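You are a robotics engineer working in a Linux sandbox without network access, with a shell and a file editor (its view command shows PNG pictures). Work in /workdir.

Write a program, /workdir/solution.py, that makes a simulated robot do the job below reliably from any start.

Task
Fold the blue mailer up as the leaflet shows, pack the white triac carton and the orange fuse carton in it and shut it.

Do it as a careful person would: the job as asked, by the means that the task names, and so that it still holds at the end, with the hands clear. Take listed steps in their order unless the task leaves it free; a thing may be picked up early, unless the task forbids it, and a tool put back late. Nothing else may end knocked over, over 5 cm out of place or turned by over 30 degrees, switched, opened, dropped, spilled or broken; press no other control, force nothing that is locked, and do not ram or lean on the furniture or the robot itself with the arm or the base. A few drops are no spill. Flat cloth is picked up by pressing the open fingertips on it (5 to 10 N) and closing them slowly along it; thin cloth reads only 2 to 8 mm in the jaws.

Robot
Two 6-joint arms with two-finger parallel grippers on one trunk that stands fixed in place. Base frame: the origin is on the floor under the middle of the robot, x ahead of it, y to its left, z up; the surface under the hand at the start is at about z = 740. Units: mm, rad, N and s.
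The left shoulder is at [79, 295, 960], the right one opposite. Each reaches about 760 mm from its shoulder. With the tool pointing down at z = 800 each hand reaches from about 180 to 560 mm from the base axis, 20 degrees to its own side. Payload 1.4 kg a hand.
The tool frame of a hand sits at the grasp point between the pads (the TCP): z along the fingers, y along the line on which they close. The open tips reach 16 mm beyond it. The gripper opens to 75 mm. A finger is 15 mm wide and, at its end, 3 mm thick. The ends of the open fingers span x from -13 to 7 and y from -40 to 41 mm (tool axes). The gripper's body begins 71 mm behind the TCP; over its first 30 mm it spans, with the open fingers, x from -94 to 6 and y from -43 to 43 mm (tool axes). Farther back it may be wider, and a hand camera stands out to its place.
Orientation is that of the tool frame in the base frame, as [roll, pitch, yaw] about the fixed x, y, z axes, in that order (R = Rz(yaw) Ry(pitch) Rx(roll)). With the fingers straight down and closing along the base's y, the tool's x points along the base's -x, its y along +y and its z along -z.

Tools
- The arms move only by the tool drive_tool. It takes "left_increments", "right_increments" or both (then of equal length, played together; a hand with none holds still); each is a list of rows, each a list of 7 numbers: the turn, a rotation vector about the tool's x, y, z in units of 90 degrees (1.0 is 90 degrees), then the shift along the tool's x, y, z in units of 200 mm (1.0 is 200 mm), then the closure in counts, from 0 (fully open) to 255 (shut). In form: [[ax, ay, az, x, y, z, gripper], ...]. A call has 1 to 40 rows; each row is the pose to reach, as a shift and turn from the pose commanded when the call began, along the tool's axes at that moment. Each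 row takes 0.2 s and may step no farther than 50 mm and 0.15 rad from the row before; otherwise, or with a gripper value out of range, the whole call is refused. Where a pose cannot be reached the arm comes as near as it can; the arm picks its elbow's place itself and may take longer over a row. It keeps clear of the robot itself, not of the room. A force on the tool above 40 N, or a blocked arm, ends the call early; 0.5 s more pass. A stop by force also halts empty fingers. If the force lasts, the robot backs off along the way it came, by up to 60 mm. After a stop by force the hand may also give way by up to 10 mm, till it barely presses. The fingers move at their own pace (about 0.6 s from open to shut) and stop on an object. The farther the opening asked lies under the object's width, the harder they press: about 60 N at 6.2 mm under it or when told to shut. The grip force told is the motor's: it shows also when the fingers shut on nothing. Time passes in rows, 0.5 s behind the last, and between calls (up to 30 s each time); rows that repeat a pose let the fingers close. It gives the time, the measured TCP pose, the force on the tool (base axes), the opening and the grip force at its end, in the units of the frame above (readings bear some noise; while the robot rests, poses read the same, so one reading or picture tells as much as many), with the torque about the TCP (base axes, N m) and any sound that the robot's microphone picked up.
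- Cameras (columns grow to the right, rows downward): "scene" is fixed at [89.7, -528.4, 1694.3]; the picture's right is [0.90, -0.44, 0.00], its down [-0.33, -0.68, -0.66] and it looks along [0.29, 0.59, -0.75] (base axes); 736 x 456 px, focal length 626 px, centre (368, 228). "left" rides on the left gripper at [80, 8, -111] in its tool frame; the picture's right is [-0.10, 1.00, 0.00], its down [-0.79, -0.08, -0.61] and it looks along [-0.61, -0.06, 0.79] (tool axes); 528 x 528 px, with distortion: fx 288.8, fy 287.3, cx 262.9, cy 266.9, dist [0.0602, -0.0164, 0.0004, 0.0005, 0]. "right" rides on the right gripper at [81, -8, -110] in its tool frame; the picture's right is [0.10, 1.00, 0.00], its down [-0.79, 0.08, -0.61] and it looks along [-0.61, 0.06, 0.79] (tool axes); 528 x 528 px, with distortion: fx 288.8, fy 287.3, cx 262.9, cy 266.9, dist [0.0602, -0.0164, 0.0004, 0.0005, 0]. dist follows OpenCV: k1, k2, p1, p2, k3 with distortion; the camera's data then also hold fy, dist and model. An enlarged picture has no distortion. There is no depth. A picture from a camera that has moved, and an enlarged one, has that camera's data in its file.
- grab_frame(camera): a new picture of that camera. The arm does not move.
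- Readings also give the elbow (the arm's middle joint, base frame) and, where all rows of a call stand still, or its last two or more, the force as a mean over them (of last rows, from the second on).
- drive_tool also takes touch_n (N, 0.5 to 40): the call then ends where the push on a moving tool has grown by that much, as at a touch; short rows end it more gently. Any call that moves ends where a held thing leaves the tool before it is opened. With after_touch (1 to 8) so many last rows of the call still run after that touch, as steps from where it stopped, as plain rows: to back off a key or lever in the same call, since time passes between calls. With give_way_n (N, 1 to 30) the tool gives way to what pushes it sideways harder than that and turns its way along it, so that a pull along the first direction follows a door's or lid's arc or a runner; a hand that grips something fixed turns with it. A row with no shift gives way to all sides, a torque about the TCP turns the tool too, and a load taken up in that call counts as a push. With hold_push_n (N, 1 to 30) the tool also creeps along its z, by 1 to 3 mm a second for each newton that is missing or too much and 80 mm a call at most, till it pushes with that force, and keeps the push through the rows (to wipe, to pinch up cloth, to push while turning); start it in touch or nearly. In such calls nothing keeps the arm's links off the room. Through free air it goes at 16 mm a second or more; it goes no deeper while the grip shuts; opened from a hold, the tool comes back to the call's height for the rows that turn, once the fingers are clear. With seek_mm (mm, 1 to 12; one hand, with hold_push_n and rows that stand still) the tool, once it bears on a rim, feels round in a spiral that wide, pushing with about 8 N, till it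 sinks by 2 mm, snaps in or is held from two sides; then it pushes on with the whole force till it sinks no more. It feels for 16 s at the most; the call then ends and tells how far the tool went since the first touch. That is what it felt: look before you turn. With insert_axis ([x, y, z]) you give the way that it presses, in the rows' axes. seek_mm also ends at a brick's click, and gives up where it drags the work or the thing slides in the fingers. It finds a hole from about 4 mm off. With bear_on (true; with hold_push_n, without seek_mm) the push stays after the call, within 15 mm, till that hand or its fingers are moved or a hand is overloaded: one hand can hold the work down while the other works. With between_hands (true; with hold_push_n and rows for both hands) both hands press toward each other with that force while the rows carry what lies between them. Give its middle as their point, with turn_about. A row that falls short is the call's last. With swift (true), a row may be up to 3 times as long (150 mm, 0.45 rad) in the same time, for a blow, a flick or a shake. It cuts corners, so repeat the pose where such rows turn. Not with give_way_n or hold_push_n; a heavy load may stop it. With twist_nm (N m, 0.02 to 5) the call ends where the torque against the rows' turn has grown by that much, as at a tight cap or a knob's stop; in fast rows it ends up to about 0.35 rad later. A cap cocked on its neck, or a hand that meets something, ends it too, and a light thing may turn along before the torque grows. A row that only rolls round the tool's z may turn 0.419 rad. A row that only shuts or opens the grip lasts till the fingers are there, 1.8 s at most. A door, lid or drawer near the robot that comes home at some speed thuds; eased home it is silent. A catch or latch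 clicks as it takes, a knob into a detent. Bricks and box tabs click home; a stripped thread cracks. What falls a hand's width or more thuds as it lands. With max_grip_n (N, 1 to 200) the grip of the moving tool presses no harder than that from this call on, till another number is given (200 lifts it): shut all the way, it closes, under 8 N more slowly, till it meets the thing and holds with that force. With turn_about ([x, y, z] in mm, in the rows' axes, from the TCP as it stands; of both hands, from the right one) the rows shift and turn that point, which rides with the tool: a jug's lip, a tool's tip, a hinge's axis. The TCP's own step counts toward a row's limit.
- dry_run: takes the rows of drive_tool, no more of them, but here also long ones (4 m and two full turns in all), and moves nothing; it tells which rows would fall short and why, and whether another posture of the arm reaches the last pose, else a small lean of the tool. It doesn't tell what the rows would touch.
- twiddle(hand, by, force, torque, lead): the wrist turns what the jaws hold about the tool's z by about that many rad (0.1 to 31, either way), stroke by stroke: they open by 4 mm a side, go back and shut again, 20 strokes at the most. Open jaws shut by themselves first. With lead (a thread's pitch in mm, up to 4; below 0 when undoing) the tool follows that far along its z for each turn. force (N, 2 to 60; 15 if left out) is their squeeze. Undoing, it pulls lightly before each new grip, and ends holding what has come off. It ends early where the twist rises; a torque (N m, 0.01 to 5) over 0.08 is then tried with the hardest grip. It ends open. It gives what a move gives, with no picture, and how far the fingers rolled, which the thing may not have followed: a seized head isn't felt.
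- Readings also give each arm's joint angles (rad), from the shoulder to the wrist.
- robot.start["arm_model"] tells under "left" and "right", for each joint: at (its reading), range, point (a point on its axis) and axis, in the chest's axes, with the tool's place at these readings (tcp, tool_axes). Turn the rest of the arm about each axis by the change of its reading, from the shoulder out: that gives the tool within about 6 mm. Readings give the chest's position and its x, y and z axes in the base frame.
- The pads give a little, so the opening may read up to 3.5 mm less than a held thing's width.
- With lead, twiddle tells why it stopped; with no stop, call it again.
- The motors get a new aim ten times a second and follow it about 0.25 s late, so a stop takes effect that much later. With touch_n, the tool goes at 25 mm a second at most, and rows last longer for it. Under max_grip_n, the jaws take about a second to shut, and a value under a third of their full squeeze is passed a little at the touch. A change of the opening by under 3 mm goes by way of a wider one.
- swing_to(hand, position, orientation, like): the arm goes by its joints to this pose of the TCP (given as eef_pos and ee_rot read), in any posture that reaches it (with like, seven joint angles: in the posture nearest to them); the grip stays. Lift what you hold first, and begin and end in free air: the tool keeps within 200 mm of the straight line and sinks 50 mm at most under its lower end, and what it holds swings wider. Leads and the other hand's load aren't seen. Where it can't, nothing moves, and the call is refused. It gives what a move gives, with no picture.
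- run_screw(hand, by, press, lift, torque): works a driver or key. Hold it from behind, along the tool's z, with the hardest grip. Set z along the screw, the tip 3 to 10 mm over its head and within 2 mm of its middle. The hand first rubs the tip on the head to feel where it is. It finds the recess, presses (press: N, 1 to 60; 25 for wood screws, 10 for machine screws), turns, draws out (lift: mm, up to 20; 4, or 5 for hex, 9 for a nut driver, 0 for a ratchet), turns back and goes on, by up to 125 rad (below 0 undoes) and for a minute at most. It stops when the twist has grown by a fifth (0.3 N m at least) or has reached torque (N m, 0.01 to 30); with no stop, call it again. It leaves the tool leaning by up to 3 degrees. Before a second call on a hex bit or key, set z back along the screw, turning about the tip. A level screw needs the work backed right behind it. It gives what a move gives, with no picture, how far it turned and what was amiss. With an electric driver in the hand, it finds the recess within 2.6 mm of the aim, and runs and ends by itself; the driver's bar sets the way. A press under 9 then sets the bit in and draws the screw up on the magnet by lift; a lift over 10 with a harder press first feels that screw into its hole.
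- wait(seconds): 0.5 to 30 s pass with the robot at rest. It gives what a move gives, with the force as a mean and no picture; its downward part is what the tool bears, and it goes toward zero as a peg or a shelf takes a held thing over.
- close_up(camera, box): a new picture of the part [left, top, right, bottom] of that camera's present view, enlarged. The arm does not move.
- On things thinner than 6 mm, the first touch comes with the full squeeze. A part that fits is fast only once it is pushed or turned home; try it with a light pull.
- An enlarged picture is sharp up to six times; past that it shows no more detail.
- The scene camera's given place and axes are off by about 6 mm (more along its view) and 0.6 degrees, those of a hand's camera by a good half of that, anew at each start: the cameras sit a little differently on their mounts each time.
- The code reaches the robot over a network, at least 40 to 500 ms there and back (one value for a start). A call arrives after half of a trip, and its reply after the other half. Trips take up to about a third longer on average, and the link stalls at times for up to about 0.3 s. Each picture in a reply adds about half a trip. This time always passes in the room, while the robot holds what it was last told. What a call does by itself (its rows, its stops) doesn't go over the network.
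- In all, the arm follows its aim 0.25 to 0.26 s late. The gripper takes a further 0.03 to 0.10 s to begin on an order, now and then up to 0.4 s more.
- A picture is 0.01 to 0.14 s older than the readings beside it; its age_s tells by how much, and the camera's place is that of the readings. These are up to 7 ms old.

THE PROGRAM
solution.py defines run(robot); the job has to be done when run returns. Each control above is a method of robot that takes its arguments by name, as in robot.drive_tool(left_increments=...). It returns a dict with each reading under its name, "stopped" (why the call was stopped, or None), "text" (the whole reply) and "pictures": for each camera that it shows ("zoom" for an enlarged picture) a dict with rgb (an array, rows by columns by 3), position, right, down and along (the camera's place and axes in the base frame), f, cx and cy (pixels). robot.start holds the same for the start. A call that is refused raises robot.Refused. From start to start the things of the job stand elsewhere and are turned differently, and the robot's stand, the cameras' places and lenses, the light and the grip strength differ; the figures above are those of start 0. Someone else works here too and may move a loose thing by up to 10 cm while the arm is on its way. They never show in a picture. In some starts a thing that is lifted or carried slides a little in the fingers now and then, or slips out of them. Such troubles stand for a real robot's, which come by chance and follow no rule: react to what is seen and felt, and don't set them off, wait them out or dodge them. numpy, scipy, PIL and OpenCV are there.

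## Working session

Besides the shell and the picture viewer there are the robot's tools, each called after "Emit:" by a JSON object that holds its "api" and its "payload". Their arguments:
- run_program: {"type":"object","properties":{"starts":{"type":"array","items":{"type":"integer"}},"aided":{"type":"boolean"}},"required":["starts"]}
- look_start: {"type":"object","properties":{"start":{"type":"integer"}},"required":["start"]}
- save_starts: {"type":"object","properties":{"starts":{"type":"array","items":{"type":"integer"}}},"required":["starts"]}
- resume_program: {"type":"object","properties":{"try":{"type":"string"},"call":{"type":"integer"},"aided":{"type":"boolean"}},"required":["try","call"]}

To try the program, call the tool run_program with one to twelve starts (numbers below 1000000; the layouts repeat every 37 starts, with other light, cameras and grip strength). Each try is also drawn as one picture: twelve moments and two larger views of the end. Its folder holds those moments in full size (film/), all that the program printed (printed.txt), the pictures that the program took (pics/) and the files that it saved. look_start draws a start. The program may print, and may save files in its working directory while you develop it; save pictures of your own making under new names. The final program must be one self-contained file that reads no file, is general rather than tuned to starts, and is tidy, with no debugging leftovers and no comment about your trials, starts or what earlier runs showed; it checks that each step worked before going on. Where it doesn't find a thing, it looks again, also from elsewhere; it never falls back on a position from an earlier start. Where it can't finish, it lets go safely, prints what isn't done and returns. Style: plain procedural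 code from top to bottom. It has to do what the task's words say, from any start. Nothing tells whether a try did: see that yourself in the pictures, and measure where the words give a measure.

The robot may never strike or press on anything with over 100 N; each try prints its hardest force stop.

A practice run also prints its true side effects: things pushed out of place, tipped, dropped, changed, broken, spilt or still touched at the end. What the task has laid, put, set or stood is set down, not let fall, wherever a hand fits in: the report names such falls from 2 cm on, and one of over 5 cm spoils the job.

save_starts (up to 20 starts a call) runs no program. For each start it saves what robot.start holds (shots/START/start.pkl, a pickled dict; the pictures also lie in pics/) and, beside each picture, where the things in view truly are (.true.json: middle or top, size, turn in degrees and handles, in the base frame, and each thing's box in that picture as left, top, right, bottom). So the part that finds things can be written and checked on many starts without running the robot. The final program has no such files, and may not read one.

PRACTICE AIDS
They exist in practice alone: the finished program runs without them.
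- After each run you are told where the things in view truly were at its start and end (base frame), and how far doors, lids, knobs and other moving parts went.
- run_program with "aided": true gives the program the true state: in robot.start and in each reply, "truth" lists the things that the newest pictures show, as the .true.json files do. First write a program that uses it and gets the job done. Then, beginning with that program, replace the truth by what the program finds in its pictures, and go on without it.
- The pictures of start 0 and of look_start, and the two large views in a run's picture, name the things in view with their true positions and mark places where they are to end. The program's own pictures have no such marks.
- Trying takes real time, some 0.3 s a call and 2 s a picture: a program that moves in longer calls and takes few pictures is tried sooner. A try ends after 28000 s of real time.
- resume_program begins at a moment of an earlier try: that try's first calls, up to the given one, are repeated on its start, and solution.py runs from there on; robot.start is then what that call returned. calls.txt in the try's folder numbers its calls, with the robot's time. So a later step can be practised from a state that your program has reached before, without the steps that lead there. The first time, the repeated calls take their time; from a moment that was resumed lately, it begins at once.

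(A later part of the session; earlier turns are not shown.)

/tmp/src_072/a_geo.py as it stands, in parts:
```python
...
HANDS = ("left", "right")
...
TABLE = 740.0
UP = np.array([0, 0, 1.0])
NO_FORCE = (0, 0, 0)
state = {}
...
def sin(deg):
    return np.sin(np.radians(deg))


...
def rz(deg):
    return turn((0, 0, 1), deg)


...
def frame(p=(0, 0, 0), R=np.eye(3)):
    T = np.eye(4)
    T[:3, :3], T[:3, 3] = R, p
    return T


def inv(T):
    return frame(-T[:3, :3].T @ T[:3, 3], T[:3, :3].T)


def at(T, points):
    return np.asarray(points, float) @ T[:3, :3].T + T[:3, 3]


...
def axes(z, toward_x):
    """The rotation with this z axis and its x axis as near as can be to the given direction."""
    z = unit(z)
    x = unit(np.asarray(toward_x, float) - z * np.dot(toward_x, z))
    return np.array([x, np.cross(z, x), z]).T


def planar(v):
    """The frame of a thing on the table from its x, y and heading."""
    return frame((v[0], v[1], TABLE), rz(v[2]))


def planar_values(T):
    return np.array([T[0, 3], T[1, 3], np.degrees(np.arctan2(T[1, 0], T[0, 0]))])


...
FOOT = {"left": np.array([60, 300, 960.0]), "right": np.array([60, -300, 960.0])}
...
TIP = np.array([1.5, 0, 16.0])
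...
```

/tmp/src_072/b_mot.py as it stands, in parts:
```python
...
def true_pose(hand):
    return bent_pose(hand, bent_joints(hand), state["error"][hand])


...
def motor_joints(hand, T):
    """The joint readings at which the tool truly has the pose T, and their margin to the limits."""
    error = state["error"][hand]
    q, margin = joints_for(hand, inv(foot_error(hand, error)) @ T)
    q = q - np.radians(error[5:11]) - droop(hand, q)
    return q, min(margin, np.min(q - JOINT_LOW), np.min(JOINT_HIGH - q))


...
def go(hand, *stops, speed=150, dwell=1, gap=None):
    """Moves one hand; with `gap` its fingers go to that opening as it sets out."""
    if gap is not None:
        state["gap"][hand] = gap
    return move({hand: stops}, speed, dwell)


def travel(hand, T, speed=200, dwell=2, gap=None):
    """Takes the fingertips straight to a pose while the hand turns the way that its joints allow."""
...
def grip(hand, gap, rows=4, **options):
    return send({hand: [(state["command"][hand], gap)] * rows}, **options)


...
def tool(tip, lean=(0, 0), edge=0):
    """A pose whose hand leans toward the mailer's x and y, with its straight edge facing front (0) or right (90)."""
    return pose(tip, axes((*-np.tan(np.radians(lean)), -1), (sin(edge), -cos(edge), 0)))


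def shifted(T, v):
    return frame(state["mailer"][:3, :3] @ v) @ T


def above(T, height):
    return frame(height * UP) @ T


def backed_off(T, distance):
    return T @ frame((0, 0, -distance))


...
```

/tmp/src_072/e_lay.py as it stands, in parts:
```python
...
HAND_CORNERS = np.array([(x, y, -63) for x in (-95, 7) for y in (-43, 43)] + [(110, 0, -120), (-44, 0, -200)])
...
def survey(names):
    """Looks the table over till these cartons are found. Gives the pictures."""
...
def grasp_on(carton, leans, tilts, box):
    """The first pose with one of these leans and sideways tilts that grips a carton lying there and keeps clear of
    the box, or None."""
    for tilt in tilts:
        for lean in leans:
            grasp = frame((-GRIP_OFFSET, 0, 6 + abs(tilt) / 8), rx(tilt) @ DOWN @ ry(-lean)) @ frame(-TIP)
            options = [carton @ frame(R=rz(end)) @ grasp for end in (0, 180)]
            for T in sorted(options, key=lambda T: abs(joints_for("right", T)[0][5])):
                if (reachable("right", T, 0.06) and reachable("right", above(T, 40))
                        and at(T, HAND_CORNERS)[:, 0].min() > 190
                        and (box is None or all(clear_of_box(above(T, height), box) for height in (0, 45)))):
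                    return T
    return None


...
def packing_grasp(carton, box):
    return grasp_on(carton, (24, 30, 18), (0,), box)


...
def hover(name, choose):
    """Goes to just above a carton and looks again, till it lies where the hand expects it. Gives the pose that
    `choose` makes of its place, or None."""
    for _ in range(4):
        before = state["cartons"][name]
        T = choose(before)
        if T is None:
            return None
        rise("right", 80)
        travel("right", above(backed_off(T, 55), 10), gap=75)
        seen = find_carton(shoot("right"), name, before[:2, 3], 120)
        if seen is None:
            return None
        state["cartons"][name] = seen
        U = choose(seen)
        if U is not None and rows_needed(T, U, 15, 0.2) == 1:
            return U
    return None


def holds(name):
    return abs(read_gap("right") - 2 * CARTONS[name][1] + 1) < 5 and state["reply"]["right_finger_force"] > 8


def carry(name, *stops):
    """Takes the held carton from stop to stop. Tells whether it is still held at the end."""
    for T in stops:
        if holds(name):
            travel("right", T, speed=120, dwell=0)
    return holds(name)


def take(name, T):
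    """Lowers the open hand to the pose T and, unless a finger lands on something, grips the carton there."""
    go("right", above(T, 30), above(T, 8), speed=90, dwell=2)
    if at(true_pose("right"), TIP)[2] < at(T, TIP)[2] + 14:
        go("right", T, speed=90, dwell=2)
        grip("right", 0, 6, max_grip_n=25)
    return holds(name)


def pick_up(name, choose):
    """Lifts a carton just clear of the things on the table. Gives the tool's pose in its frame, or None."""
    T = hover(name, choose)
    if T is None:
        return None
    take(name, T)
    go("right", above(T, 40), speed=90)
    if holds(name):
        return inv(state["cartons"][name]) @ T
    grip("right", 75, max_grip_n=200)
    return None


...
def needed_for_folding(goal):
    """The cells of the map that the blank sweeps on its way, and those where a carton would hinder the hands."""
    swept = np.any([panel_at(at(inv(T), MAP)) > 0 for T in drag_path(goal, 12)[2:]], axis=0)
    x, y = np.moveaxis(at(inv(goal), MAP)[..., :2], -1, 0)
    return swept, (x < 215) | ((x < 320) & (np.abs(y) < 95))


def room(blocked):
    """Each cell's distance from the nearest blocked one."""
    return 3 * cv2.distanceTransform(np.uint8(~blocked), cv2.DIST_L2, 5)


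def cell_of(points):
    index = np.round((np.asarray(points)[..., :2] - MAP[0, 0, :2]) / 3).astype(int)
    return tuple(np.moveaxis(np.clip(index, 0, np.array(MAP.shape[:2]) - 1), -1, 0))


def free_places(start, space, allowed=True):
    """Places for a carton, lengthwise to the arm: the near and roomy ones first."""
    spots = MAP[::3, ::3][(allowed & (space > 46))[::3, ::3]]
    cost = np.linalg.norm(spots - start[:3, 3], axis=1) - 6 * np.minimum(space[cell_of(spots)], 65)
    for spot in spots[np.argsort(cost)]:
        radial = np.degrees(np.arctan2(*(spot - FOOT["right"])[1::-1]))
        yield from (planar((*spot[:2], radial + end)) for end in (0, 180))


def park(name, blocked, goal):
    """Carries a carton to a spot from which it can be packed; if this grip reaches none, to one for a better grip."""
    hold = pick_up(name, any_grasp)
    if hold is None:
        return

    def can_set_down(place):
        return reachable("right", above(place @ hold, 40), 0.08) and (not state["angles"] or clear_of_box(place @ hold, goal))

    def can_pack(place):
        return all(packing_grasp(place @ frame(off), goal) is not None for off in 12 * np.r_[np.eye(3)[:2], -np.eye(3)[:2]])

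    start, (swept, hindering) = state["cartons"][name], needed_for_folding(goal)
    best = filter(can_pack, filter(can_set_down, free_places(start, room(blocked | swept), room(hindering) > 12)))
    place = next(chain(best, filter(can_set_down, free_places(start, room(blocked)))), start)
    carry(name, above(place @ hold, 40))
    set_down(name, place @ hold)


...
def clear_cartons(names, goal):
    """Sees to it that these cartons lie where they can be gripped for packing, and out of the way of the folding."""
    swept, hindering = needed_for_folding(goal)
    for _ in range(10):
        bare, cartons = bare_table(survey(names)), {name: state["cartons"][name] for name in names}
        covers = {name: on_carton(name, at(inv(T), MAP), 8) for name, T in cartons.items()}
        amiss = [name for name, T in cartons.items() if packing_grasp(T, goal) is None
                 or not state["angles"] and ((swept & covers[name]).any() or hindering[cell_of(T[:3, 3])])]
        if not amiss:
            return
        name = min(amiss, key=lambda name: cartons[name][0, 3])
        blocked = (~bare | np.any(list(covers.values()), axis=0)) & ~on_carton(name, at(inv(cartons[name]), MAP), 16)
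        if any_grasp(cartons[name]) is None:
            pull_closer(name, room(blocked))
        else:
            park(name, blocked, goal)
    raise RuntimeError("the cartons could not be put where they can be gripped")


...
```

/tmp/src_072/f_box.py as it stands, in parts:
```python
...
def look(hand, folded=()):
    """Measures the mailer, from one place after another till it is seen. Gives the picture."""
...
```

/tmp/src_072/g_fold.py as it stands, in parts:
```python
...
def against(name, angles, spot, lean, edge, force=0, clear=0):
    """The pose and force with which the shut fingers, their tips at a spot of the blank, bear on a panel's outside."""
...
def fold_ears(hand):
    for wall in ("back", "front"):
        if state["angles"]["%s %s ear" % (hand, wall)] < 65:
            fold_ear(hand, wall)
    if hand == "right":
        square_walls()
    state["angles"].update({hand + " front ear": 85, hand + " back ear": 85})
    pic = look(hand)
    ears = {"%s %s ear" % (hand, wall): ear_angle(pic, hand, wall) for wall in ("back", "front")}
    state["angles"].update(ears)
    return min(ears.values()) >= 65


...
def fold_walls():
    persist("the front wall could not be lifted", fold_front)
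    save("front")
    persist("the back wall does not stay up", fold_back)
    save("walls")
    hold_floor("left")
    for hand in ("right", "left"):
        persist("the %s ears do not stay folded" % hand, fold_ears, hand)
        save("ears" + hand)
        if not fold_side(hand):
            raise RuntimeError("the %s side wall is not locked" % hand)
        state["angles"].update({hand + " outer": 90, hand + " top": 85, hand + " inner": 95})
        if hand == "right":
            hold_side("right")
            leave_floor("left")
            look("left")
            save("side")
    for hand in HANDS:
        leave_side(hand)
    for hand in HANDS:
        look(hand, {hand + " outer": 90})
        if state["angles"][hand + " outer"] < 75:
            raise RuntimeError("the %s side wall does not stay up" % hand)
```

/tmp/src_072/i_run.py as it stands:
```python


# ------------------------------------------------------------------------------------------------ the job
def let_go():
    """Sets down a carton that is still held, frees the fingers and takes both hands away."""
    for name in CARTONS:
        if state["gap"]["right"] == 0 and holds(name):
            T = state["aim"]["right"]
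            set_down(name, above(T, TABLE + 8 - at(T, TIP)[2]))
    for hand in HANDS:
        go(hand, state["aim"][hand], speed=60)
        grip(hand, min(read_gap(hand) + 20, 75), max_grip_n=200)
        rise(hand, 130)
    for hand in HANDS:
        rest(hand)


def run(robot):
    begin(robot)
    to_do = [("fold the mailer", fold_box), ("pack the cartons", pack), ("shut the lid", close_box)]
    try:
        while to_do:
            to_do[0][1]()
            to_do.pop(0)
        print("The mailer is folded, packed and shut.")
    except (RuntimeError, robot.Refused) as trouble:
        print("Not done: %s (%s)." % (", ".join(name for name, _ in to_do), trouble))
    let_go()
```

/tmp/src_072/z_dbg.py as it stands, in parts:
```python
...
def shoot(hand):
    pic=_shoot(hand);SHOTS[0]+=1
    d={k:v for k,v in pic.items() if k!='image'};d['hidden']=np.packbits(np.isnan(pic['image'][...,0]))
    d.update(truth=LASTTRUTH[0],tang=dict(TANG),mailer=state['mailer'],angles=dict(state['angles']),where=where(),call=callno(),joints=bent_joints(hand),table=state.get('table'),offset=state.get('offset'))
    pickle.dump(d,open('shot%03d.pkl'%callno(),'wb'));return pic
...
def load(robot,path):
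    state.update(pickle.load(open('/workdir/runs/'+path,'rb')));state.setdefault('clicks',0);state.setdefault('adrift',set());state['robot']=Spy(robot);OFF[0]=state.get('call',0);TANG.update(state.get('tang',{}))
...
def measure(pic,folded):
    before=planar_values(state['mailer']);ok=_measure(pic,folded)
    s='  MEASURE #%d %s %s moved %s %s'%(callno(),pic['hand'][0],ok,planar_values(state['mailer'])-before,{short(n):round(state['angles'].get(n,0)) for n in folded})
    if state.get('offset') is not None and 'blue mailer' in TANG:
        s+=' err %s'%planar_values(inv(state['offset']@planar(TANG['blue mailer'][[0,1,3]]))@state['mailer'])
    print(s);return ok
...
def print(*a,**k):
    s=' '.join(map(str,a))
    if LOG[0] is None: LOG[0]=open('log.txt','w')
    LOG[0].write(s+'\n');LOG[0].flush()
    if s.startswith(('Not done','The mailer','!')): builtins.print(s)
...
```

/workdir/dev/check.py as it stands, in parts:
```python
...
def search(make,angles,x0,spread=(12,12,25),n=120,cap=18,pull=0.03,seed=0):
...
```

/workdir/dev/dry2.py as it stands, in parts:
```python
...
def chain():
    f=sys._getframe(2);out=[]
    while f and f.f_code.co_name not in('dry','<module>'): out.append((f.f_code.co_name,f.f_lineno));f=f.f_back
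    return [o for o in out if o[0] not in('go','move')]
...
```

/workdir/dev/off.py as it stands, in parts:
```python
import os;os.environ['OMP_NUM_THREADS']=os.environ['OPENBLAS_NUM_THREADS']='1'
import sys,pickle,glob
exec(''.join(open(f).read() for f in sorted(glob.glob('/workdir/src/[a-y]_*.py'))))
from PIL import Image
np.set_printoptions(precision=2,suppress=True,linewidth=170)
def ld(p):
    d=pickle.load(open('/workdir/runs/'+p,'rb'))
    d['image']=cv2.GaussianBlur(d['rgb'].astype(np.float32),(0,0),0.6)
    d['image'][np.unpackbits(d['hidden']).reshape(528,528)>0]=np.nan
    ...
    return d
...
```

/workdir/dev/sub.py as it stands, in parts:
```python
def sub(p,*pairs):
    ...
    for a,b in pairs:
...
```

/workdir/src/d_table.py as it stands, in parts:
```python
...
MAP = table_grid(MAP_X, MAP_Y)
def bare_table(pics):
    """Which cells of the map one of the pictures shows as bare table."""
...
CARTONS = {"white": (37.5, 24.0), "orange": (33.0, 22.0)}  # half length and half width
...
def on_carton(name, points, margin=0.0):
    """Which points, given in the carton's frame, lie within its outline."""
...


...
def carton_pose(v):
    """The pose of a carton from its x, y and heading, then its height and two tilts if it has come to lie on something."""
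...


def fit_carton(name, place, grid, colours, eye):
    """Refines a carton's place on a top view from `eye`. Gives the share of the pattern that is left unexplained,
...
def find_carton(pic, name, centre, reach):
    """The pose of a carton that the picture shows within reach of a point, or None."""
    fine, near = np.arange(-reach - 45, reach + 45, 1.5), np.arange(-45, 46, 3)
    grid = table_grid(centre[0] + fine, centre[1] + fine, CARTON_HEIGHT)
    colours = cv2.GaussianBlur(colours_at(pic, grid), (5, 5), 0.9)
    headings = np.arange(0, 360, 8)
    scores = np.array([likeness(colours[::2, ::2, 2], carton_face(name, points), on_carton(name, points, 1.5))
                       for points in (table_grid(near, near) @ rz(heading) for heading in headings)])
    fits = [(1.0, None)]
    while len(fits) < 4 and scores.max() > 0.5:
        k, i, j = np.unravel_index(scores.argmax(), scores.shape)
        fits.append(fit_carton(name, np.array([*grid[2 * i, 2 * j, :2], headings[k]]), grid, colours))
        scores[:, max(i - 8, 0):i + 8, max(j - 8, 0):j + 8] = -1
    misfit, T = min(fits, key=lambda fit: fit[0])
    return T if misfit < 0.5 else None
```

```bash
cd /workdir && cat > dev/sidetab.py <<'E'
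import re,sys,glob
for d in sys.argv[1:]:
    try: L=open(d+'/log.txt').read().split('\n')
    except: continue
    for side,tag in (('R','SAVED earsright'),('L','SAVED earsleft')):
        i=next((k for k,l in enumerate(L) if l.startswith(tag)),None)
        if i is None: continue
        a={};rows=[];n=0;lock=[];clicks=0
        for l in L[:i]:
            for k,v in re.findall(r'(\w+)=(-?\d+)',l): a[k]=int(v)
        for l in L[i+1:]:
            if l.startswith(('SAVED','hold_side','leave_side','Not')): break
            for k,v in re.findall(r'(\w+)=(-?\d+)',l): a[k]=int(v)
            if 'click' in l: lock.append('C'*l.count('click'))
            if l.startswith('fold_side'): rows.append('%d/%d'%(a.get(side+'top',0),a.get(side+'inner',0)))
            if l.startswith('lock_side'):
                g=re.search(r'g([\d.]+)/(\d+)',l)
                if float(g[1])>14: lock.append('|%d/%d'%(a.get(side+'top',0),a.get(side+'inner',0)))
        print(d[5:],side,' '.join(rows[3:]),' '.join(lock))
E
python3 dev/sidetab.py runs/072_start* runs/067_start*
```

```text
072_start40 R 5/4 38/14 84/12 99/24 99/26 99/44 99/56 80/87 |80/89 CC |84/97
072_start40 L 5/4 39/13 84/12 99/17 99/26 99/40 99/56 78/90 |78/90 |78/102 |78/102 CC |81/100
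072_start41 R 5/4 37/14 82/12 98/22 98/30 98/44 98/59 75/94 |75/96 CC |80/100
072_start41 L 5/4 42/13 83/13 98/16 98/25 98/40 98/56 81/86 |81/90 |69/109 |69/109 CC |80/99
072_start42 R 12/5 35/15 78/15 99/21 99/27 99/44 99/56 83/82 |79/90 |79/99 |79/99 CC |81/99
072_start42 L 11/4 38/14 81/14 98/18 98/27 98/44 98/57 80/87 |75/96 CC |81/100
072_start45 R 5/4 37/14 83/12 99/18 99/26 99/42 99/57 81/84 |75/96 CC |82/98
072_start45 L 4/4 40/12 84/12 97/20 97/29 97/43 97/59 79/88 |79/88 CC |81/99
072_start49 R 11/4 34/15 77/15 98/17 98/29 98/41 98/55 81/85 |69/109 |76/103 |76/103 CC |79/99
072_start49 L 11/4 34/14 81/14 98/14 98/26 98/39 98/56 84/82 |79/90 |73/98 |73/98 |73/98 |73/98 |73/98 |73/100 |73/95 |75/95 CC |79/100
072_start50 R 13/6 36/16 76/16 98/20 98/28 98/40 98/58 78/89 |78/89 CC |80/100
072_start50 L 9/5 37/14 80/14 98/18 98/29 98/42 98/56 78/89 |78/91 |70/106 |70/106 |70/110 |70/110 CC |84/97
072_start51 R 6/5 37/14 81/14 94/22 96/30 98/39 98/55 85/80 |79/90 CC |80/100
072_start51 L 5/4 40/13 84/13 98/17 98/27 98/42 98/56 82/84 |82/88 |76/104 |76/104 CC |80/100
072_start52 R 13/6 36/15 79/15 96/23 96/32 98/42 98/59 82/84 |77/93 |74/105 |74/105 CC |80/100
072_start52 L 11/6 36/15 82/15 98/19 98/27 98/42 98/58 80/87 |76/94 |73/99 |73/99 CC |81/99
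072_start53 R 12/4 35/14 65/29 65/57 65/69 60/84 56/96 55/114 |55/114 |57/117 |54/117 |57/118 |54/118 |58/118 |55/118 |58/115 |58/115 |58/118 |55/118 |58/117 |56/117 |58/115
072_start54 R 10/4 37/15 80/15 99/18 99/26 99/41 99/54 82/83 |69/109 |76/102 |76/102 CC |80/100
072_start54 L 11/4 38/14 83/14 99/17 99/26 99/41 99/56 81/86 |76/95 |78/101 |78/101 CC |80/99
072_start55 R 12/6 35/16 79/16 98/21 98/29 98/40 98/55 82/84 |82/88 CC |80/100
072_start55 L 9/5 35/14 80/14 99/17 99/26 99/40 99/57 82/84 |79/90 |72/99 |72/99 |72/99 |72/101 |72/98 |72/98 |80/100 |80/100 CC |80/99
067_start11 R 6/5 39/13 81/13 98/20 98/28 98/40 98/56 80/89 |80/89 CC |83/97
067_start11 L 5/4 40/13 85/13 99/16 99/24 99/40 99/55 77/93 |77/93 |71/109 |71/109 |74/105 |74/105 CC |80/100
067_start16 R 5/4 37/13 81/13 91/25 92/35 95/46 95/57 84/81 |74/95 CC |85/96
067_start16 L 8/4 34/14 80/14 95/22 95/32 95/44 95/60 79/89 |75/96 CC |81/99
067_start19 R 5/4 38/13 82/12 98/19 98/28 98/41 98/56 69/107 |69/109 CC |80/100
067_start19 L 4/3 36/14 84/12 98/17 98/27 98/42 98/60 73/97 |70/106 |78/102 |78/102 CC |80/100
067_start37 R 6/5 40/13 84/12 99/18 99/25 99/40 99/56 77/91 |77/94 |75/103 |75/103 CC |80/100
067_start37 L 5/4 41/13 84/13 98/18 98/27 98/42 98/60 76/95 |76/97 |76/103 |76/103 CC |80/101
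067_start38 R 6/5 38/13 83/12 98/20 98/27 98/41 98/58 83/82 |80/88 CC |80/100
067_start38 L 9/5 35/15 81/15 99/19 99/26 99/42 99/56 87/78 |76/94 CC |84/96
067_start39 R 5/4 39/13 84/12 99/20 99/28 99/43 99/56 77/91 |77/91 CC |80/100
067_start39 L 11/4 36/14 81/14 98/18 98/27 98/41 98/57 79/88 |79/88 CC |81/98
067_start40 R 6/5 38/13 82/13 99/19 99/26 99/40 99/57 81/85 |81/88 CC |82/98
067_start40 L 5/4 36/14 83/12 98/18 98/27 98/42 98/56 85/80 |70/109 CC |80/100
067_start43 R 5/4 36/14 80/12 98/20 98/28 98/40 98/55 82/84 |82/88 CC |80/100
067_start43 L 7/4 36/14 83/14 98/20 98/28 98/41 98/59 83/83 |78/91 CC |80/100
067_start44 R 6/5 39/13 83/13 98/21 98/32 98/43 98/59 75/96 |75/98 CC |80/101
067_start44 L 5/4 38/13 81/13 98/18 98/27 98/42 98/55 70/106 |70/106 CC |80/100
067_start46 R 12/5 36/15 81/15 98/19 98/30 98/42 98/57 79/88 |69/109 CC |81/99
067_start46 L 12/4 39/14 83/14 98/18 98/27 98/43 98/57 75/94 |70/105 CC |80/100
067_start47 R 11/4 36/15 81/15 99/22 99/29 99/42 99/58 77/91 |73/100 CC |83/97
067_start47 L 13/5 40/14 83/14 97/20 97/29 97/46 97/59 71/104 |71/104 CC |81/99
067_start48 R 10/5 35/15 78/15 94/19 94/30 96/43 96/60 84/81 |80/89 |72/99 |72/99 |72/99 |72/99 |72/99 |70/105 |70/105 |70/105 |70/105 |75/103 |75/103 CC |84/97
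067_start48 L 8/4 38/14 83/14 90/31 90/36 91/49 91/64 78/89 |78/89 |70/106 |70/102 |73/105 |73/105 CC |81/99
```

```bash
cd /workdir && awk '/SAVED front/{f=1} /SAVED earsright/{f=0} f' runs/072_start53/log.txt | cut -c1-200 | grep -v "^view_box\|^stand_by"; python3 - <<'E'
import re,glob
for d in sorted(glob.glob('runs/072_start*')+glob.glob('runs/067_start*')):
    L=open(d+'/log.txt').read().split('\n');o=[]
    for tag,s in (('SAVED earsright','R'),('SAVED earsleft','L')):
        i=next((k for k,l in enumerate(L) if l.startswith(tag)),None)
        if i is None: continue
        a={}
        for l in L[:i]:
            for k,v in re.findall(r'(\w+)=(-?\d+)',l): a[k]=int(v)
        m=[l for l in L[:i] if 'MEASURE' in l][-1]
        o.append('%s f%d b%d fe%d be%d %s'%(s,a['front'],a['back'],a[s+'frontE'],a[s+'backE'],m[m.find('err'):]))
    print(d[5:],'   '.join(o))
E
```

```text
SAVED front call 224 t 462.9
fold_back:1458 #225 r [191  61 111] off [1 1 1] F [ 0 -1  0] g49.9/0 
fold_back:1459 #226 r [142 167  62] off [ 0 -1  0] F [0 0 0] g49.9/0 
fold_back:1460 #227 r [ 97 165  51] off [ 0 -2  0] F [0 0 0] g49.9/0 
fold_back:1461 #228 r [119  63 104] off [ 3  2 -3] F [-1 -1  0] g50.2/0 back=66 Rwing=11
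fold_back:1462 #229 r [120  79  99] off [ 4 -4 -3] F [-2  0  0] g2.0/53 back=71 lid=6 Rwing=1
fold_back:1478 #230 r [121  80  98] off [ 6 -3 -4] F [-2  1 -3] g2.0/53 
fold_back:1480 #231 l [-201   -2  120] off [-1 -2  0] F [0 0 0] g0.0/41 back=70 lid=8
fold_back:1481 #232 r [113 -26  68] off [-1  0  4] F [-3  3 -9] g2.3/53 blue[392, 140, 741, -85, 0] LbackE=-3 lid=5 RbackE=-3 Rwing=-11
fold_back:1482 #233 l [-20  31  47] off [0 1 0] F [0 0 0] g0.0/41 back=140 LbackE=-7 lid=3 RbackE=-7
fold_back:1483 #234 l [-22  13  30] off [-2 -5 -4] F [ 0 -4 -9] g0.0/40 back=143 LbackE=-12 lid=-0 RbackE=-12
fold_back:1485 #236 l [-202    0  119] off [-2  0 -1] F [ 0  0 -1] g0.0/41 LbackE=-26 lid=-4 RbackE=-26
fold_back:1486 #237 r [117  52 104] off [ 1 -3 -2] F [0 0 0] g2.0/53 blue[394, 141, 743, -86, 1] LbackE=-13 lid=1 RbackE=-13 Rwing=2
fold_back:1487 #238 r [117  53 104] off [ 2 -1 -2] F [-1  0  0] g40.0/0 blue[395, 141, 741, -86, 0]
fold_back:1488 #239 r [168  53 135] off [ 2 -1 -3] F [0 0 0] g40.0/0 
  MEASURE #241 r True moved [-3.3  5.2  0.8] {'back': 86} err [-2.   3.   0.2]
SAVED walls call 242 t 526.5
hold_floor:1497 #244 l [-152   -6   95] off [0 0 1] F [ 0  0 -1] g0.0/41 
press_down:1340 #245 l [-69  18  11] off [ 1 -1 -1] F [0 0 1] g0.0/41 back=88
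press_down:1341 #246 l [-68  12  -2] off [ -6 -10  -6] F [  2   1 -27] g0.0/41 blue[397, 139, 741, -86, 0]
fold_ear:1517 #247 r [168 105  48] off [1 1 1] F [-1  0  0] g0.0/36 
fold_ear:1518 #248 r [116 102  22] off [-1 -2  0] F [ 1 -1  1] g0.0/35 
fold_ear:1519 #249 r [61 39 27] off [3 6 3] F [-2  1 -1] g0.0/36 back=78 RbackE=152
fold_ear:1521 #250 r [117  20  23] off [ 2 -1 -1] F [0 0 0] g0.0/36 RbackE=86
fold_ear:1522 #251 r [150  22  68] off [ 0  1 -2] F [ 1 -1  1] g0.0/36 
fold_ear:1517 #252 r [173 -89  46] off [ 1  1 -1] F [-1  0  0] g0.0/36 
fold_ear:1518 #253 r [121 -91  20] off [ 0  0 -2] F [ 1 -1  2] g0.0/36 
fold_ear:1519 #254 r [ 60 -34  23] off [ 1 -4 -2] F [-1  0  0] g0.0/36 front=77 RfrontE=147
fold_ear:1521 #255 r [115 -22  24] off [ 1 -1 -1] F [0 0 0] g0.0/36 RfrontE=83
fold_ear:1522 #256 r [150 -22  68] off [ 1 -1 -2] F [0 0 0] g0.0/35 
square_walls:1534 #257 r [ 70 -87  42] off [ 0 -2 -1] F [ 2 -1  1] g0.0/35 
square_walls:1535 #258 r [ 70 -67  46] off [ 0 -8 -3] F [0 2 0] g0.0/35 front=92
square_walls:1536 #259 r [139 -85  82] off [-1  0 -1] F [ 2 -1  2] g0.0/36 front=85
square_walls:1538 #260 r [118 109 122] off [0 3 6] F [ 1 -2  0] g0.0/36 
square_walls:1539 #261 r [130  50 107] off [ 12  -1 -18] F [-2  0  3] g0.0/36 blue[398, 139, 743, -86, 1] back=89
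square_walls:1540 #262 r [199   0 111] off [-1  0  1] F [-1  1 -1] g0.0/36 blue[398, 139, 741, -86, 0] back=78 Rwing=-0
  MEASURE #264 r True moved [ 3.4 -2.4 -0.3] {} err [-1.7  3.4 -0.1]
  EAR right back 90 85.5
  EAR right front 85 82.9
067_start11 R f87 b89 fe86 be84 err [-2.   0.3  0.3]   L f87 b87 fe87 be86 err [2.6 0.7 0.3]
067_start16 R f85 b87 fe85 be85 err [-1.   2.4 -0.6]   L f85 b85 fe87 be85 err [1.5 0.7 0.2]
067_start19 R f88 b88 fe86 be86 err [-1.3  2.9 -0.1]   L f88 b86 fe87 be85 err [1.7 1.1 1.1]
067_start37 R f88 b88 fe87 be85 err [-2.4  3.  -0.8]   L f86 b86 fe86 be88 err [3.  2.5 0.2]
067_start38 R f88 b88 fe86 be84 err [-1.7  2.2  0.1]   L f88 b86 fe87 be84 err [1.4 1.  1. ]
067_start39 R f88 b88 fe86 be86 err [-1.7  2.5  0.2]   L f88 b87 fe86 be87 err [2.  1.7 0.8]
067_start40 R f88 b89 fe85 be84 err [-2.5  2.3 -1.1]   L f86 b87 fe86 be88 err [ 2.5  0.9 -0.4]
067_start43 R f88 b89 fe85 be86 err [-0.4  0.2 -0. ]   L f86 b86 fe87 be82 err [ 1.7 -0.9  0.8]
067_start44 R f87 b88 fe86 be86 err [-2.3  3.3 -0.6]   L f87 b86 fe84 be84 err [1.  0.5 0.3]
067_start46 R f88 b88 fe85 be87 err [-1.3  2.9 -0.8]   L f86 b87 fe87 be86 err [4.  3.1 1. ]
067_start47 R f88 b88 fe88 be86 err [-1.3  2.  -0.2]   L f86 b86 fe86 be86 err [4.1 2.6 0.6]
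067_start48 R f87 b87 fe84 be84 err [-0.6  1.  -0.5]   L f85 b84 fe87 be82 err [2.5 0.3 0.3]
072_start37 
072_start40 R f88 b88 fe86 be85 err [-1.2  2.8 -1. ]   L f88 b86 fe86 be85 err [ 2.8  1.1 -0.1]
072_start41 R f88 b88 fe85 be84 err [-0.5  1.5 -0.6]   L f86 b85 fe88 be85 err [ 2.5 -0.5 -0.3]
072_start42 R f88 b89 fe85 be85 err [-1.   1.9 -0.2]   L f86 b87 fe87 be84 err [2.5 2.4 0.6]
072_start45 R f87 b88 fe86 be86 err [-1.6  2.  -0.4]   L f86 b86 fe86 be85 err [ 3.1  1.7 -0.3]
072_start49 R f88 b88 fe87 be85 err [-1.7  1.5 -0.5]   L f88 b86 fe87 be84 err [ 1.3 -0.1  0.6]
072_start50 R f88 b88 fe85 be86 err [-3.1  2.4 -0.6]   L f86 b86 fe88 be84 err [4.  2.1 0.2]
072_start51 R f87 b88 fe87 be83 err [-0.8  1.9 -0.2]   L f87 b86 fe85 be86 err [ 2.2  1.4 -0. ]
072_start52 R f87 b87 fe86 be84 err [-1.3  2.  -0.8]   L f87 b86 fe86 be84 err [ 2.1  0.4 -0.4]
072_start53 R f85 b78 fe83 be86 err [-1.7  3.4 -0.1]
072_start54 R f88 b88 fe87 be85 err [-1.5  0.1 -0.1]   L f88 b87 fe88 be86 err [ 3.6  0.8 -0.2]
072_start55 R f87 b88 fe85 be85 err [-1.3  2.6 -0.5]   L f87 b87 fe85 be85 err [2.6 2.  0.7]
```

```bash
cd /workdir && for d in runs/072_start* runs/067_start*; do echo "${d#runs/} $(grep -E 'square_walls:(1538|1539|1540|153[5-9]|154[0-9])' $d/log.txt | tail -3 | sed 's/square_walls:[0-9]* #[0-9]* r //; s/g0.0\/[0-9]*//' | tr '\n' '|' | cut -c1-230)"; done; grep -h "MEASURE" runs/072_start53/log.txt | tail -3
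```

```text
072_start37 
072_start40 [116 101 112] off [-2 -4 -4] F [1 0 1]  |[118  51 122] off [ 0  1 -3] F [ 0 -1  0]  back=92 lid=4 Rwing=6|[200   1 110] off [0 1 0] F [ 0  0 -1]  back=88 lid=1 Rwing=1|
072_start41 [116 103 126] off [-2 -2  9] F [1 0 0]  |[117  53 123] off [-1  2 -2] F [ 1 -1  0]  back=92 lid=3 Rwing=5|[200   1 108] off [ 0  1 -2] F [ 0  0 -1]  back=88 Rwing=1|
072_start42 [116 107 118] off [-2  1  2] F [1 0 0]  |[119  53 123] off [ 1  3 -2] F [ 1 -1  0]  back=92 lid=3 Rwing=4|[201   0 108] off [ 1  0 -2] F [ 0  0 -1]  back=89 Rwing=1|
072_start45 [115 104 118] off [-3 -1  2] F [1 0 0]  |[118  53 122] off [ 0  3 -3] F [ 1 -1  1]  back=92 lid=3 Rwing=4|[201   1 107] off [ 1  1 -3] F [ 1 -1  1]  back=88 Rwing=1|
072_start49 [117 104 118] off [-1 -2  2] F [1 0 0]  blue[350, 135, 741, -86, 0]|[119  53 124] off [ 1  2 -1] F [ 0 -1  0]  back=92 lid=4 Rwing=5|[199   2 109] off [-1  2 -1] F [0 0 0]  back=88 lid=1 Rwing=1|
072_start50 [117 105 124] off [-1 -1  7] F [0 0 0]  |[118  52 122] off [ 0  2 -3] F [ 0 -1  0]  blue[400, 115, 741, -89, 0] back=92 Rwing=3|[200  -2 106] off [ 0 -2 -4] F [1 0 1]  back=88 Rwing=1|
072_start51 [117 104 115] off [-1 -2 -1] F [1 0 1]  |[118  52 123] off [ 0  2 -2] F [ 0 -1  0]  back=92 lid=3 Rwing=5|[199   2 109] off [-1  2 -1] F [0 0 0]  back=88 lid=1 Rwing=1|
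072_start52 [116 104 117] off [-2 -1  0] F [1 0 0]  |[118  52 124] off [ 0  2 -1] F [ 1 -1  1]  back=92 lid=3 Rwing=5|[201   1 109] off [ 1  1 -1] F [-1  0 -1]  back=87 lid=2 Rwing=1|
072_start53 [118 109 122] off [0 3 6] F [ 1 -2  0]  |[130  50 107] off [ 12  -1 -18] F [-2  0  3]  blue[398, 139, 743, -86, 1] back=89|[199   0 111] off [-1  0  1] F [-1  1 -1]  blue[398, 139, 741, -86, 0] back=78 Rwing=-0|
072_start54 [116 104 118] off [-2 -2  1] F [0 0 0]  |[118  52 123] off [ 0  2 -2] F [ 0 -1  0]  back=92 lid=4 Rwing=6|[199   0 109] off [-1  0 -1] F [1 0 1]  back=88 lid=1 Rwing=1|
072_start55 [117 103 117] off [-1 -2  1] F [ 1 -1  1]  |[118  52 124] off [ 0  1 -1] F [ 1 -1  0]  back=92 lid=3 Rwing=4|[201  -2 109] off [ 1 -2 -1] F [0 0 0]  back=88 Rwing=1|
067_start11 [116 106 116] off [-2  0  0] F [0 0 0]  |[119  54 119] off [ 1  3 -6] F [ 0 -1  1]  back=92 lid=3 Rwing=5|[200   0 119] off [0 0 9] F [ 1 -1  0]  back=89 lid=2 Rwing=1|
067_start16 [114 107 118] off [-4  2  1] F [ 2 -2  1]  |[117  54 124] off [-1  4 -1] F [ 0 -1  0]  back=92 lid=3 Rwing=4|[200  -2 113] off [ 0 -2  3] F [-1  1  0]  back=87 lid=1 Rwing=1|
067_start19 [120 100 115] off [ 2 -6 -1] F [ 1 -1  1]  |[119  51 124] off [ 1  1 -1] F [ 0 -1  0]  back=92 lid=4 Rwing=6|[201   1 111] off [1 1 1] F [-1  0 -1]  back=88 lid=1 Rwing=1|
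067_start37 [114 106 118] off [-4  0  2] F [1 0 1]  |[117  53 120] off [-1  2 -5] F [ 1 -1  1]  back=92 lid=3 Rwing=4|[200  -2 109] off [ 0 -2 -1] F [0 0 1]  back=88 Rwing=1|
067_start38 [115 105 114] off [-3  0 -2] F [1 0 1]  blue[395, 123, 741, -85, 0]|[118  52 122] off [ 0  1 -3] F [ 0 -1  0]  back=92 lid=4 Rwing=6|[199   6 111] off [-1  6  1] F [0 0 0]  back=88 lid=1 Rwing=1|
067_start39 [116 105 112] off [-2 -1 -5] F [1 0 0]  |[118  52 123] off [ 0  2 -2] F [ 0 -1  0]  back=92 lid=4 Rwing=5|[200   1 110] off [0 1 0] F [ 0  0 -1]  back=88 lid=1 Rwing=1|
067_start40 [118 102 113] off [ 0 -3 -3] F [0 1 0]  blue[399, 123, 741, -84, 0]|[117  53 124] off [-1  2 -1] F [0 0 0]  back=92 lid=2|[199  -1 107] off [-1 -1 -3] F [1 0 1]  back=89|
067_start43 [116 106 117] off [-2  1  0] F [0 0 0]  |[117  53 122] off [-1  3 -3] F [ 1 -1  1]  back=92 lid=2 Rwing=4|[199  -1 106] off [-1 -1 -4] F [1 0 2]  back=89 Rwing=1|
067_start44 [118 104 113] off [ 0 -1 -4] F [ 1 -1  0]  |[117  52 123] off [-1  1 -2] F [ 1 -1  0]  back=92 lid=4 Rwing=6|[201  -2 110] off [ 1 -2  0] F [-1  1 -1]  back=88 lid=1 Rwing=1|
067_start46 [117 103 117] off [-1 -3  1] F [ 2 -1  1]  |[119  53 122] off [ 1  3 -3] F [ 0 -1  0]  back=92 lid=3 Rwing=4|[201   0 108] off [ 1  0 -2] F [ 0  0 -1]  back=88 Rwing=1|
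067_start47 [113 105 120] off [-5 -1  4] F [ 2 -1  1]  |[118  53 121] off [ 0  3 -4] F [ 1 -1  0]  back=92 lid=3 Rwing=5|[199  -1 107] off [-1 -1 -3] F [1 0 1]  back=88 Rwing=1|
067_start48 [117 103 108] off [-1 -2 -8] F [0 0 1]  |[120  53 122] off [ 2  2 -3] F [ 1 -2  1]  back=92 lid=4 Rwing=5|[201   0 115] off [1 0 5] F [ 1 -1  0]  back=87 lid=2 Rwing=1|
  MEASURE #223 r True moved [14.4  4.7  0.4] {'front': 83, 'back': 21, 'LfrontE': -10, 'RfrontE': -7} err [-1.9  3.4  0.4]
  MEASURE #241 r True moved [-3.3  5.2  0.8] {'back': 86} err [-2.   3.   0.2]
  MEASURE #264 r True moved [ 3.4 -2.4 -0.3] {} err [-1.7  3.4 -0.1]
```

```bash
cd /workdir && sed -n '258,264p' runs/072_start53/calls.txt | cut -c1-300; python3 - <<'E'
exec(open('dev/off.py').read())
for run in ('072_start53','072_start50','067_start48','072_start49'):
    state.update(pickle.load(open('runs/%s/state_walls.pkl'%run,'rb')))
    print(run,planar_values(state['mailer']))
    def back(angle, force=0, clear=0):
        return against("right wing", {"back": angle}, (118, 180), (50, 8), 0, force, clear)
    T=back(76,clear=10)[0]
    for U in (tool((180, 20, 120), (50, 0)),shifted(T,(50,0,10)),T,back(86)[0],back(96)[0]):
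        q,m=motor_joints('right',U);print('  ',np.round(np.degrees(q)),round(m,2))
E
```

```text
258 561.3 s drive_tool
259 563.0 s drive_tool
260 566.4 s drive_tool
261 568.4 s drive_tool
262 571.0 s drive_tool
263 574.3 s drive_tool
264 574.4 s grab_frame
072_start53 [389.85 137.45 -87.47]
   [ 18.  36.   6. -67.  47. -20.] 0.7
   [ 17.  64. -47. -33.  49. -13.] 0.13
   [ 22.  68. -51. -38.  48. -20.] 0.09
   [ 24.  55. -29. -49.  48. -22.] 0.4
   [ 25.  50. -18. -55.  48. -24.] 0.61
072_start50 [400.07 122.87 -88.5 ]
   [ 14.  40.   1. -54.  47. -22.] 0.68
   [ 13.  76. -69. -12.  48. -15.] -0.03
   [ 18.  81. -76. -15.  48. -23.] -0.06
   [ 20.  60. -37. -35.  47. -25.] 0.26
   [ 20.  54. -25. -42.  47. -26.] 0.47
067_start48 [404.56 122.32 -86.9 ]
   [ 13.  43.  -5. -46.  48. -20.] 0.67
   [ 13.  80. -76.  -3.  49. -13.] -0.18
   [ 18.  81. -76. -10.  48. -21.] -0.2
   [ 19.  66. -48. -24.  48. -23.] 0.12
   [ 19.  58. -33. -32.  48. -24.] 0.33
072_start49 [360.69 133.06 -86.29]
   [ 18.  34.  11. -59.  49. -22.] 0.68
   [ 17.  60. -37. -28.  50. -15.] 0.25
   [ 22.  62. -39. -35.  50. -23.] 0.22
   [ 23.  52. -21. -44.  49. -25.] 0.54
   [ 24.  47. -12. -49.  49. -27.] 0.67
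```

```bash
cd /workdir && python3 - <<'E'
exec(open('dev/sub.py').read())
sub('d_table.py',(('    fits = [(1.0, None)]',None),'''    fits, eye = [(1.0, None)], pic["pose"][:3, 3]
    while len(fits) < 4 and scores.max() > 0.45:
        k, i, j = np.unravel_index(scores.argmax(), scores.shape)
        scores[:, max(i - 8, 0):i + 8, max(j - 8, 0):j + 8] = -1
        misfit, place = fit_carton(name, np.array([*grid[2 * i, 2 * j, :2], headings[k]]), grid, colours, eye)
        if misfit > 0.25 and min(fit[0] for fit in fits) > 0.25:
            less, propped = fit_carton(name, np.r_[place, 0, 0, 0], grid, colours, eye)
            if less < min(0.55 * misfit, 0.3) and -5 < propped[3] < 45:
                misfit, place = less, propped
        fits.append((misfit, place))
    misfit, place = min(fits, key=lambda fit: fit[0])
    return carton_pose(place) if misfit < 0.5 else None
'''))
sub('e_lay.py',
('''                        and at(T, HAND_CORNERS)[:, 0].min() > 190
''','''                        and np.all(at(T, HAND_CORNERS)[:, ::2] > (190, TABLE + 30))
'''),
('''        travel("right", above(backed_off(T, 55), 10), gap=75)
        seen = find_carton(shoot("right"), name, before[:2, 3], 120)
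        if seen is None:
            return None
''','''        for view in (above(backed_off(T, 55), 10), above(frame(T[:3, 3], axes(-UP, T[:3, 0])), 70)):
            travel("right", view, gap=75)
            seen = find_carton(shoot("right"), name, before[:2, 3], 120)
            if seen is not None:
                break
        else:
            return None
'''),
(('def take(','def pick_up'),'''def take(name, T):
    """Lowers the open hand to the pose T and grips the carton there. If a finger lands on something, it tries once
    more with a narrower opening."""
    for gap in (state["gap"]["right"], 2 * CARTONS[name][1] + 11):
        go("right", (above(T, 30), NO_FORCE, gap), above(T, 8), speed=90, dwell=2)
        if at(true_pose("right"), TIP)[2] < at(T, TIP)[2] + 13:
            go("right", T, speed=90, dwell=2)
            grip("right", 0, 6, max_grip_n=25)
            break
        go("right", above(T, 25), speed=90)
    return holds(name)


'''),
(('def free_places','def park'),'''def free_places(name, space, allowed=True):
    """Places with room for a carton and for the open fingers beside it; first those that are near, roomy and
    lengthwise to the arm."""
    length, width = CARTONS[name]
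    footprint = np.array([(x, y) for x in np.linspace(-length, length, 7) for y in np.linspace(-width, width, 5)]
                         + [(x, y) for x in (-15, 0, 15) for y in (-35, 35)])
    spots, headings = MAP[::3, ::3, :2][(allowed & (space > 30))[::3, ::3]], np.arange(0, 360, 15)
    clear = np.array([space[cell_of(spots[:, None] + footprint @ rz(-heading)[:2, :2])].min(1) for heading in headings])
    radial = np.degrees(np.arctan2(*(spots - FOOT["right"][:2]).T[::-1]))
    cost = (np.linalg.norm(spots - state["cartons"][name][:2, 3], axis=1) - 8 * np.minimum(clear, 24)
            + 80 * np.abs(sin(headings[:, None] - radial)))
    for k, i in np.argwhere(clear > 11)[np.argsort(cost[clear > 11])]:
        yield planar((*spots[i], headings[k]))


'''),
(('    start, (swept, hindering) = state','    carry(name, above(place'),'''    swept, hindering = needed_for_folding(goal)
    good = chain(*(free_places(name, room(blocked | swept), allowed) for allowed in (room(hindering) > 12, True)))
    place = next(chain(filter(can_pack, filter(can_set_down, good)),
                       filter(can_set_down, free_places(name, room(blocked)))), state["cartons"][name])
'''),
(('''    for _ in range(10):
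        bare, cartons''','        if not amiss'),'''
    def is_amiss(name, choosy):
        T = state["cartons"][name]
        if state["angles"]:
            return packing_grasp(T, goal) is None
        return (on_carton(name, at(inv(T), MAP[swept]), 6 * choosy).any()
                or choosy and (hindering[cell_of(T[:3, 3])] or packing_grasp(T, goal) is None))

    for rounds in range(12):
        bare, cartons = bare_table(survey(names)), {name: state["cartons"][name] for name in names}
        covers = {name: on_carton(name, at(inv(T), MAP), 8) for name, T in cartons.items()}
        amiss = [name for name in names if is_amiss(name, rounds < 8)]
'''))
sub('g_fold.py',
('(118, 180), (50, 8), 0, force','(118, 180), (50, -2), 0, force'),
('''    pic = look(hand)
    ears =''','''    pic = look(hand, {"back": 88})
    ears ='''),
('''    return min(ears.values()) >= 65''','''    return min(ears.values()) >= 65 and (hand == "left" or state["angles"]["back"] > 82)'''))
sub('i_run.py',
('''    for hand in HANDS:
        go(hand, state["aim"]''','''    for hand in sorted(HANDS, key=lambda hand: -state["force"][hand][2]):
        go(hand, state["aim"]'''),
('''frees the fingers and takes both hands away.''','''frees the fingers and takes the hands away, last the one that holds down.'''))
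E
python3 - <<'E'
exec(open('dev/off.py').read())
import time
for run in ('072_start53','072_start50','067_start48','072_start49'):
    state.update(pickle.load(open('runs/%s/state_walls.pkl'%run,'rb')))
    print(run,planar_values(state['mailer']))
    for lean in ((50,8),(50,-2),(55,0)):
        def back(angle, force=0, clear=0):
            return against("right wing", {"back": angle}, (118, 180), lean, 0, force, clear)
        T=back(76,clear=10)[0]
        print(lean,[round(motor_joints('right',U)[1],2) for U in (tool((180, 20, 120), (50, 0)),shifted(T,(50,0,10)),T,back(86)[0],back(96)[0])],[np.round(at(inv(state['mailer'])@U,TIP)) for U in (T,back(96)[0])])
# back angle as measured at the ears' look
for d in sorted(glob.glob('/workdir/runs/072_start*')):
    L=open(d+'/log.txt').read().split('\n')
    i=next((k for k,l in enumerate(L) if l.startswith('SAVED earsright')),None)
    if i is None: continue
    n=int(re.search(r'#(\d+)',[l for l in L[:i] if 'MEASURE' in l][-1])[1])
    p=ld(d[14:]+'/shot%03d.pkl'%n);ok=measure(p,{'back':88})
    print(d[14:],ok,round(state['angles']['back'],1),round(state['angles']['lid'],1),'true',p['tang']['back'],p['tang']['lid'])
for p in ['072_start51/shot398.pkl','072_start51/shot404.pkl','072_start51/shot400.pkl']:
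    d=ld(p);t=time.time();T=find_carton(d,'orange',(370,-170),250);print(p,T if T is None else T[:3,2:].T,time.time()-t)
E
```

```text
072_start53 [389.85 137.45 -87.47]
(50, 8) [np.float64(0.7), np.float64(0.13), np.float64(0.09), np.float64(0.4), np.float64(0.61)] [array([118., 106., 117.]), array([118.,  51., 125.])]
(50, -2) [np.float64(0.7), np.float64(0.42), np.float64(0.37), np.float64(0.69), np.float64(0.75)] [array([118., 108., 116.]), array([118.,  51., 125.])]
(55, 0) [np.float64(0.7), np.float64(0.44), np.float64(0.41), np.float64(0.65), np.float64(0.66)] [array([118., 107., 116.]), array([118.,  51., 125.])]
072_start50 [400.07 122.87 -88.5 ]
(50, 8) [np.float64(0.68), np.float64(-0.03), np.float64(-0.06), np.float64(0.26), np.float64(0.47)] [array([118., 106., 117.]), array([118.,  51., 125.])]
(50, -2) [np.float64(0.68), np.float64(0.27), np.float64(0.23), np.float64(0.55), np.float64(0.72)] [array([118., 108., 116.]), array([118.,  51., 125.])]
(55, 0) [np.float64(0.68), np.float64(0.27), np.float64(0.26), np.float64(0.58), np.float64(0.63)] [array([118., 107., 116.]), array([118.,  51., 125.])]
067_start48 [404.56 122.32 -86.9 ]
(50, 8) [np.float64(0.67), np.float64(-0.18), np.float64(-0.2), np.float64(0.12), np.float64(0.33)] [array([118., 106., 117.]), array([118.,  51., 125.])]
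(50, -2) [np.float64(0.67), np.float64(0.11), np.float64(0.09), np.float64(0.42), np.float64(0.64)] [array([118., 108., 116.]), array([118.,  51., 125.])]
(55, 0) [np.float64(0.67), np.float64(0.11), np.float64(0.11), np.float64(0.44), np.float64(0.62)] [array([118., 107., 116.]), array([118.,  51., 125.])]
072_start49 [360.69 133.06 -86.29]
(50, 8) [np.float64(0.68), np.float64(0.25), np.float64(0.22), np.float64(0.54), np.float64(0.67)] [array([118., 106., 117.]), array([118.,  51., 125.])]
(50, -2) [np.float64(0.68), np.float64(0.55), np.float64(0.51), np.float64(0.72), np.float64(0.73)] [array([118., 108., 116.]), array([118.,  51., 125.])]
(55, 0) [np.float64(0.68), np.float64(0.56), np.float64(0.54), np.float64(0.63), np.float64(0.63)] [array([118., 107., 116.]), array([118.,  51., 125.])]
072_start40 True 85.6 5.0 true 88.2 1.4
072_start41 True 84.9 5.4 true 87.7 1.4
072_start42 True 86.3 4.3 true 88.7 1.5
072_start45 True 86.4 3.7 true 88.2 1.4
072_start49 True 86.0 3.8 true 87.5 1.4
072_start50 True 85.1 5.4 true 88.2 1.5
072_start51 True 86.9 2.8 true 87.9 1.4
072_start52 True 84.9 5.4 true 87.3 1.5
072_start53 True 76.2 2.0 true 77.5 0.6
072_start54 True 86.5 3.8 true 88.5 1.4
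072_start55 True 85.8 5.0 true 88.4 1.5
072_start51/shot398.pkl [[   0.38   -0.      0.92]
 [ 356.81 -155.48  751.55]] 1.3733584880828857
072_start51/shot404.pkl [[   0.38    0.      0.92]
 [ 356.6  -155.67  753.18]] 1.379279613494873
072_start51/shot400.pkl None 1.6330032348632812
```

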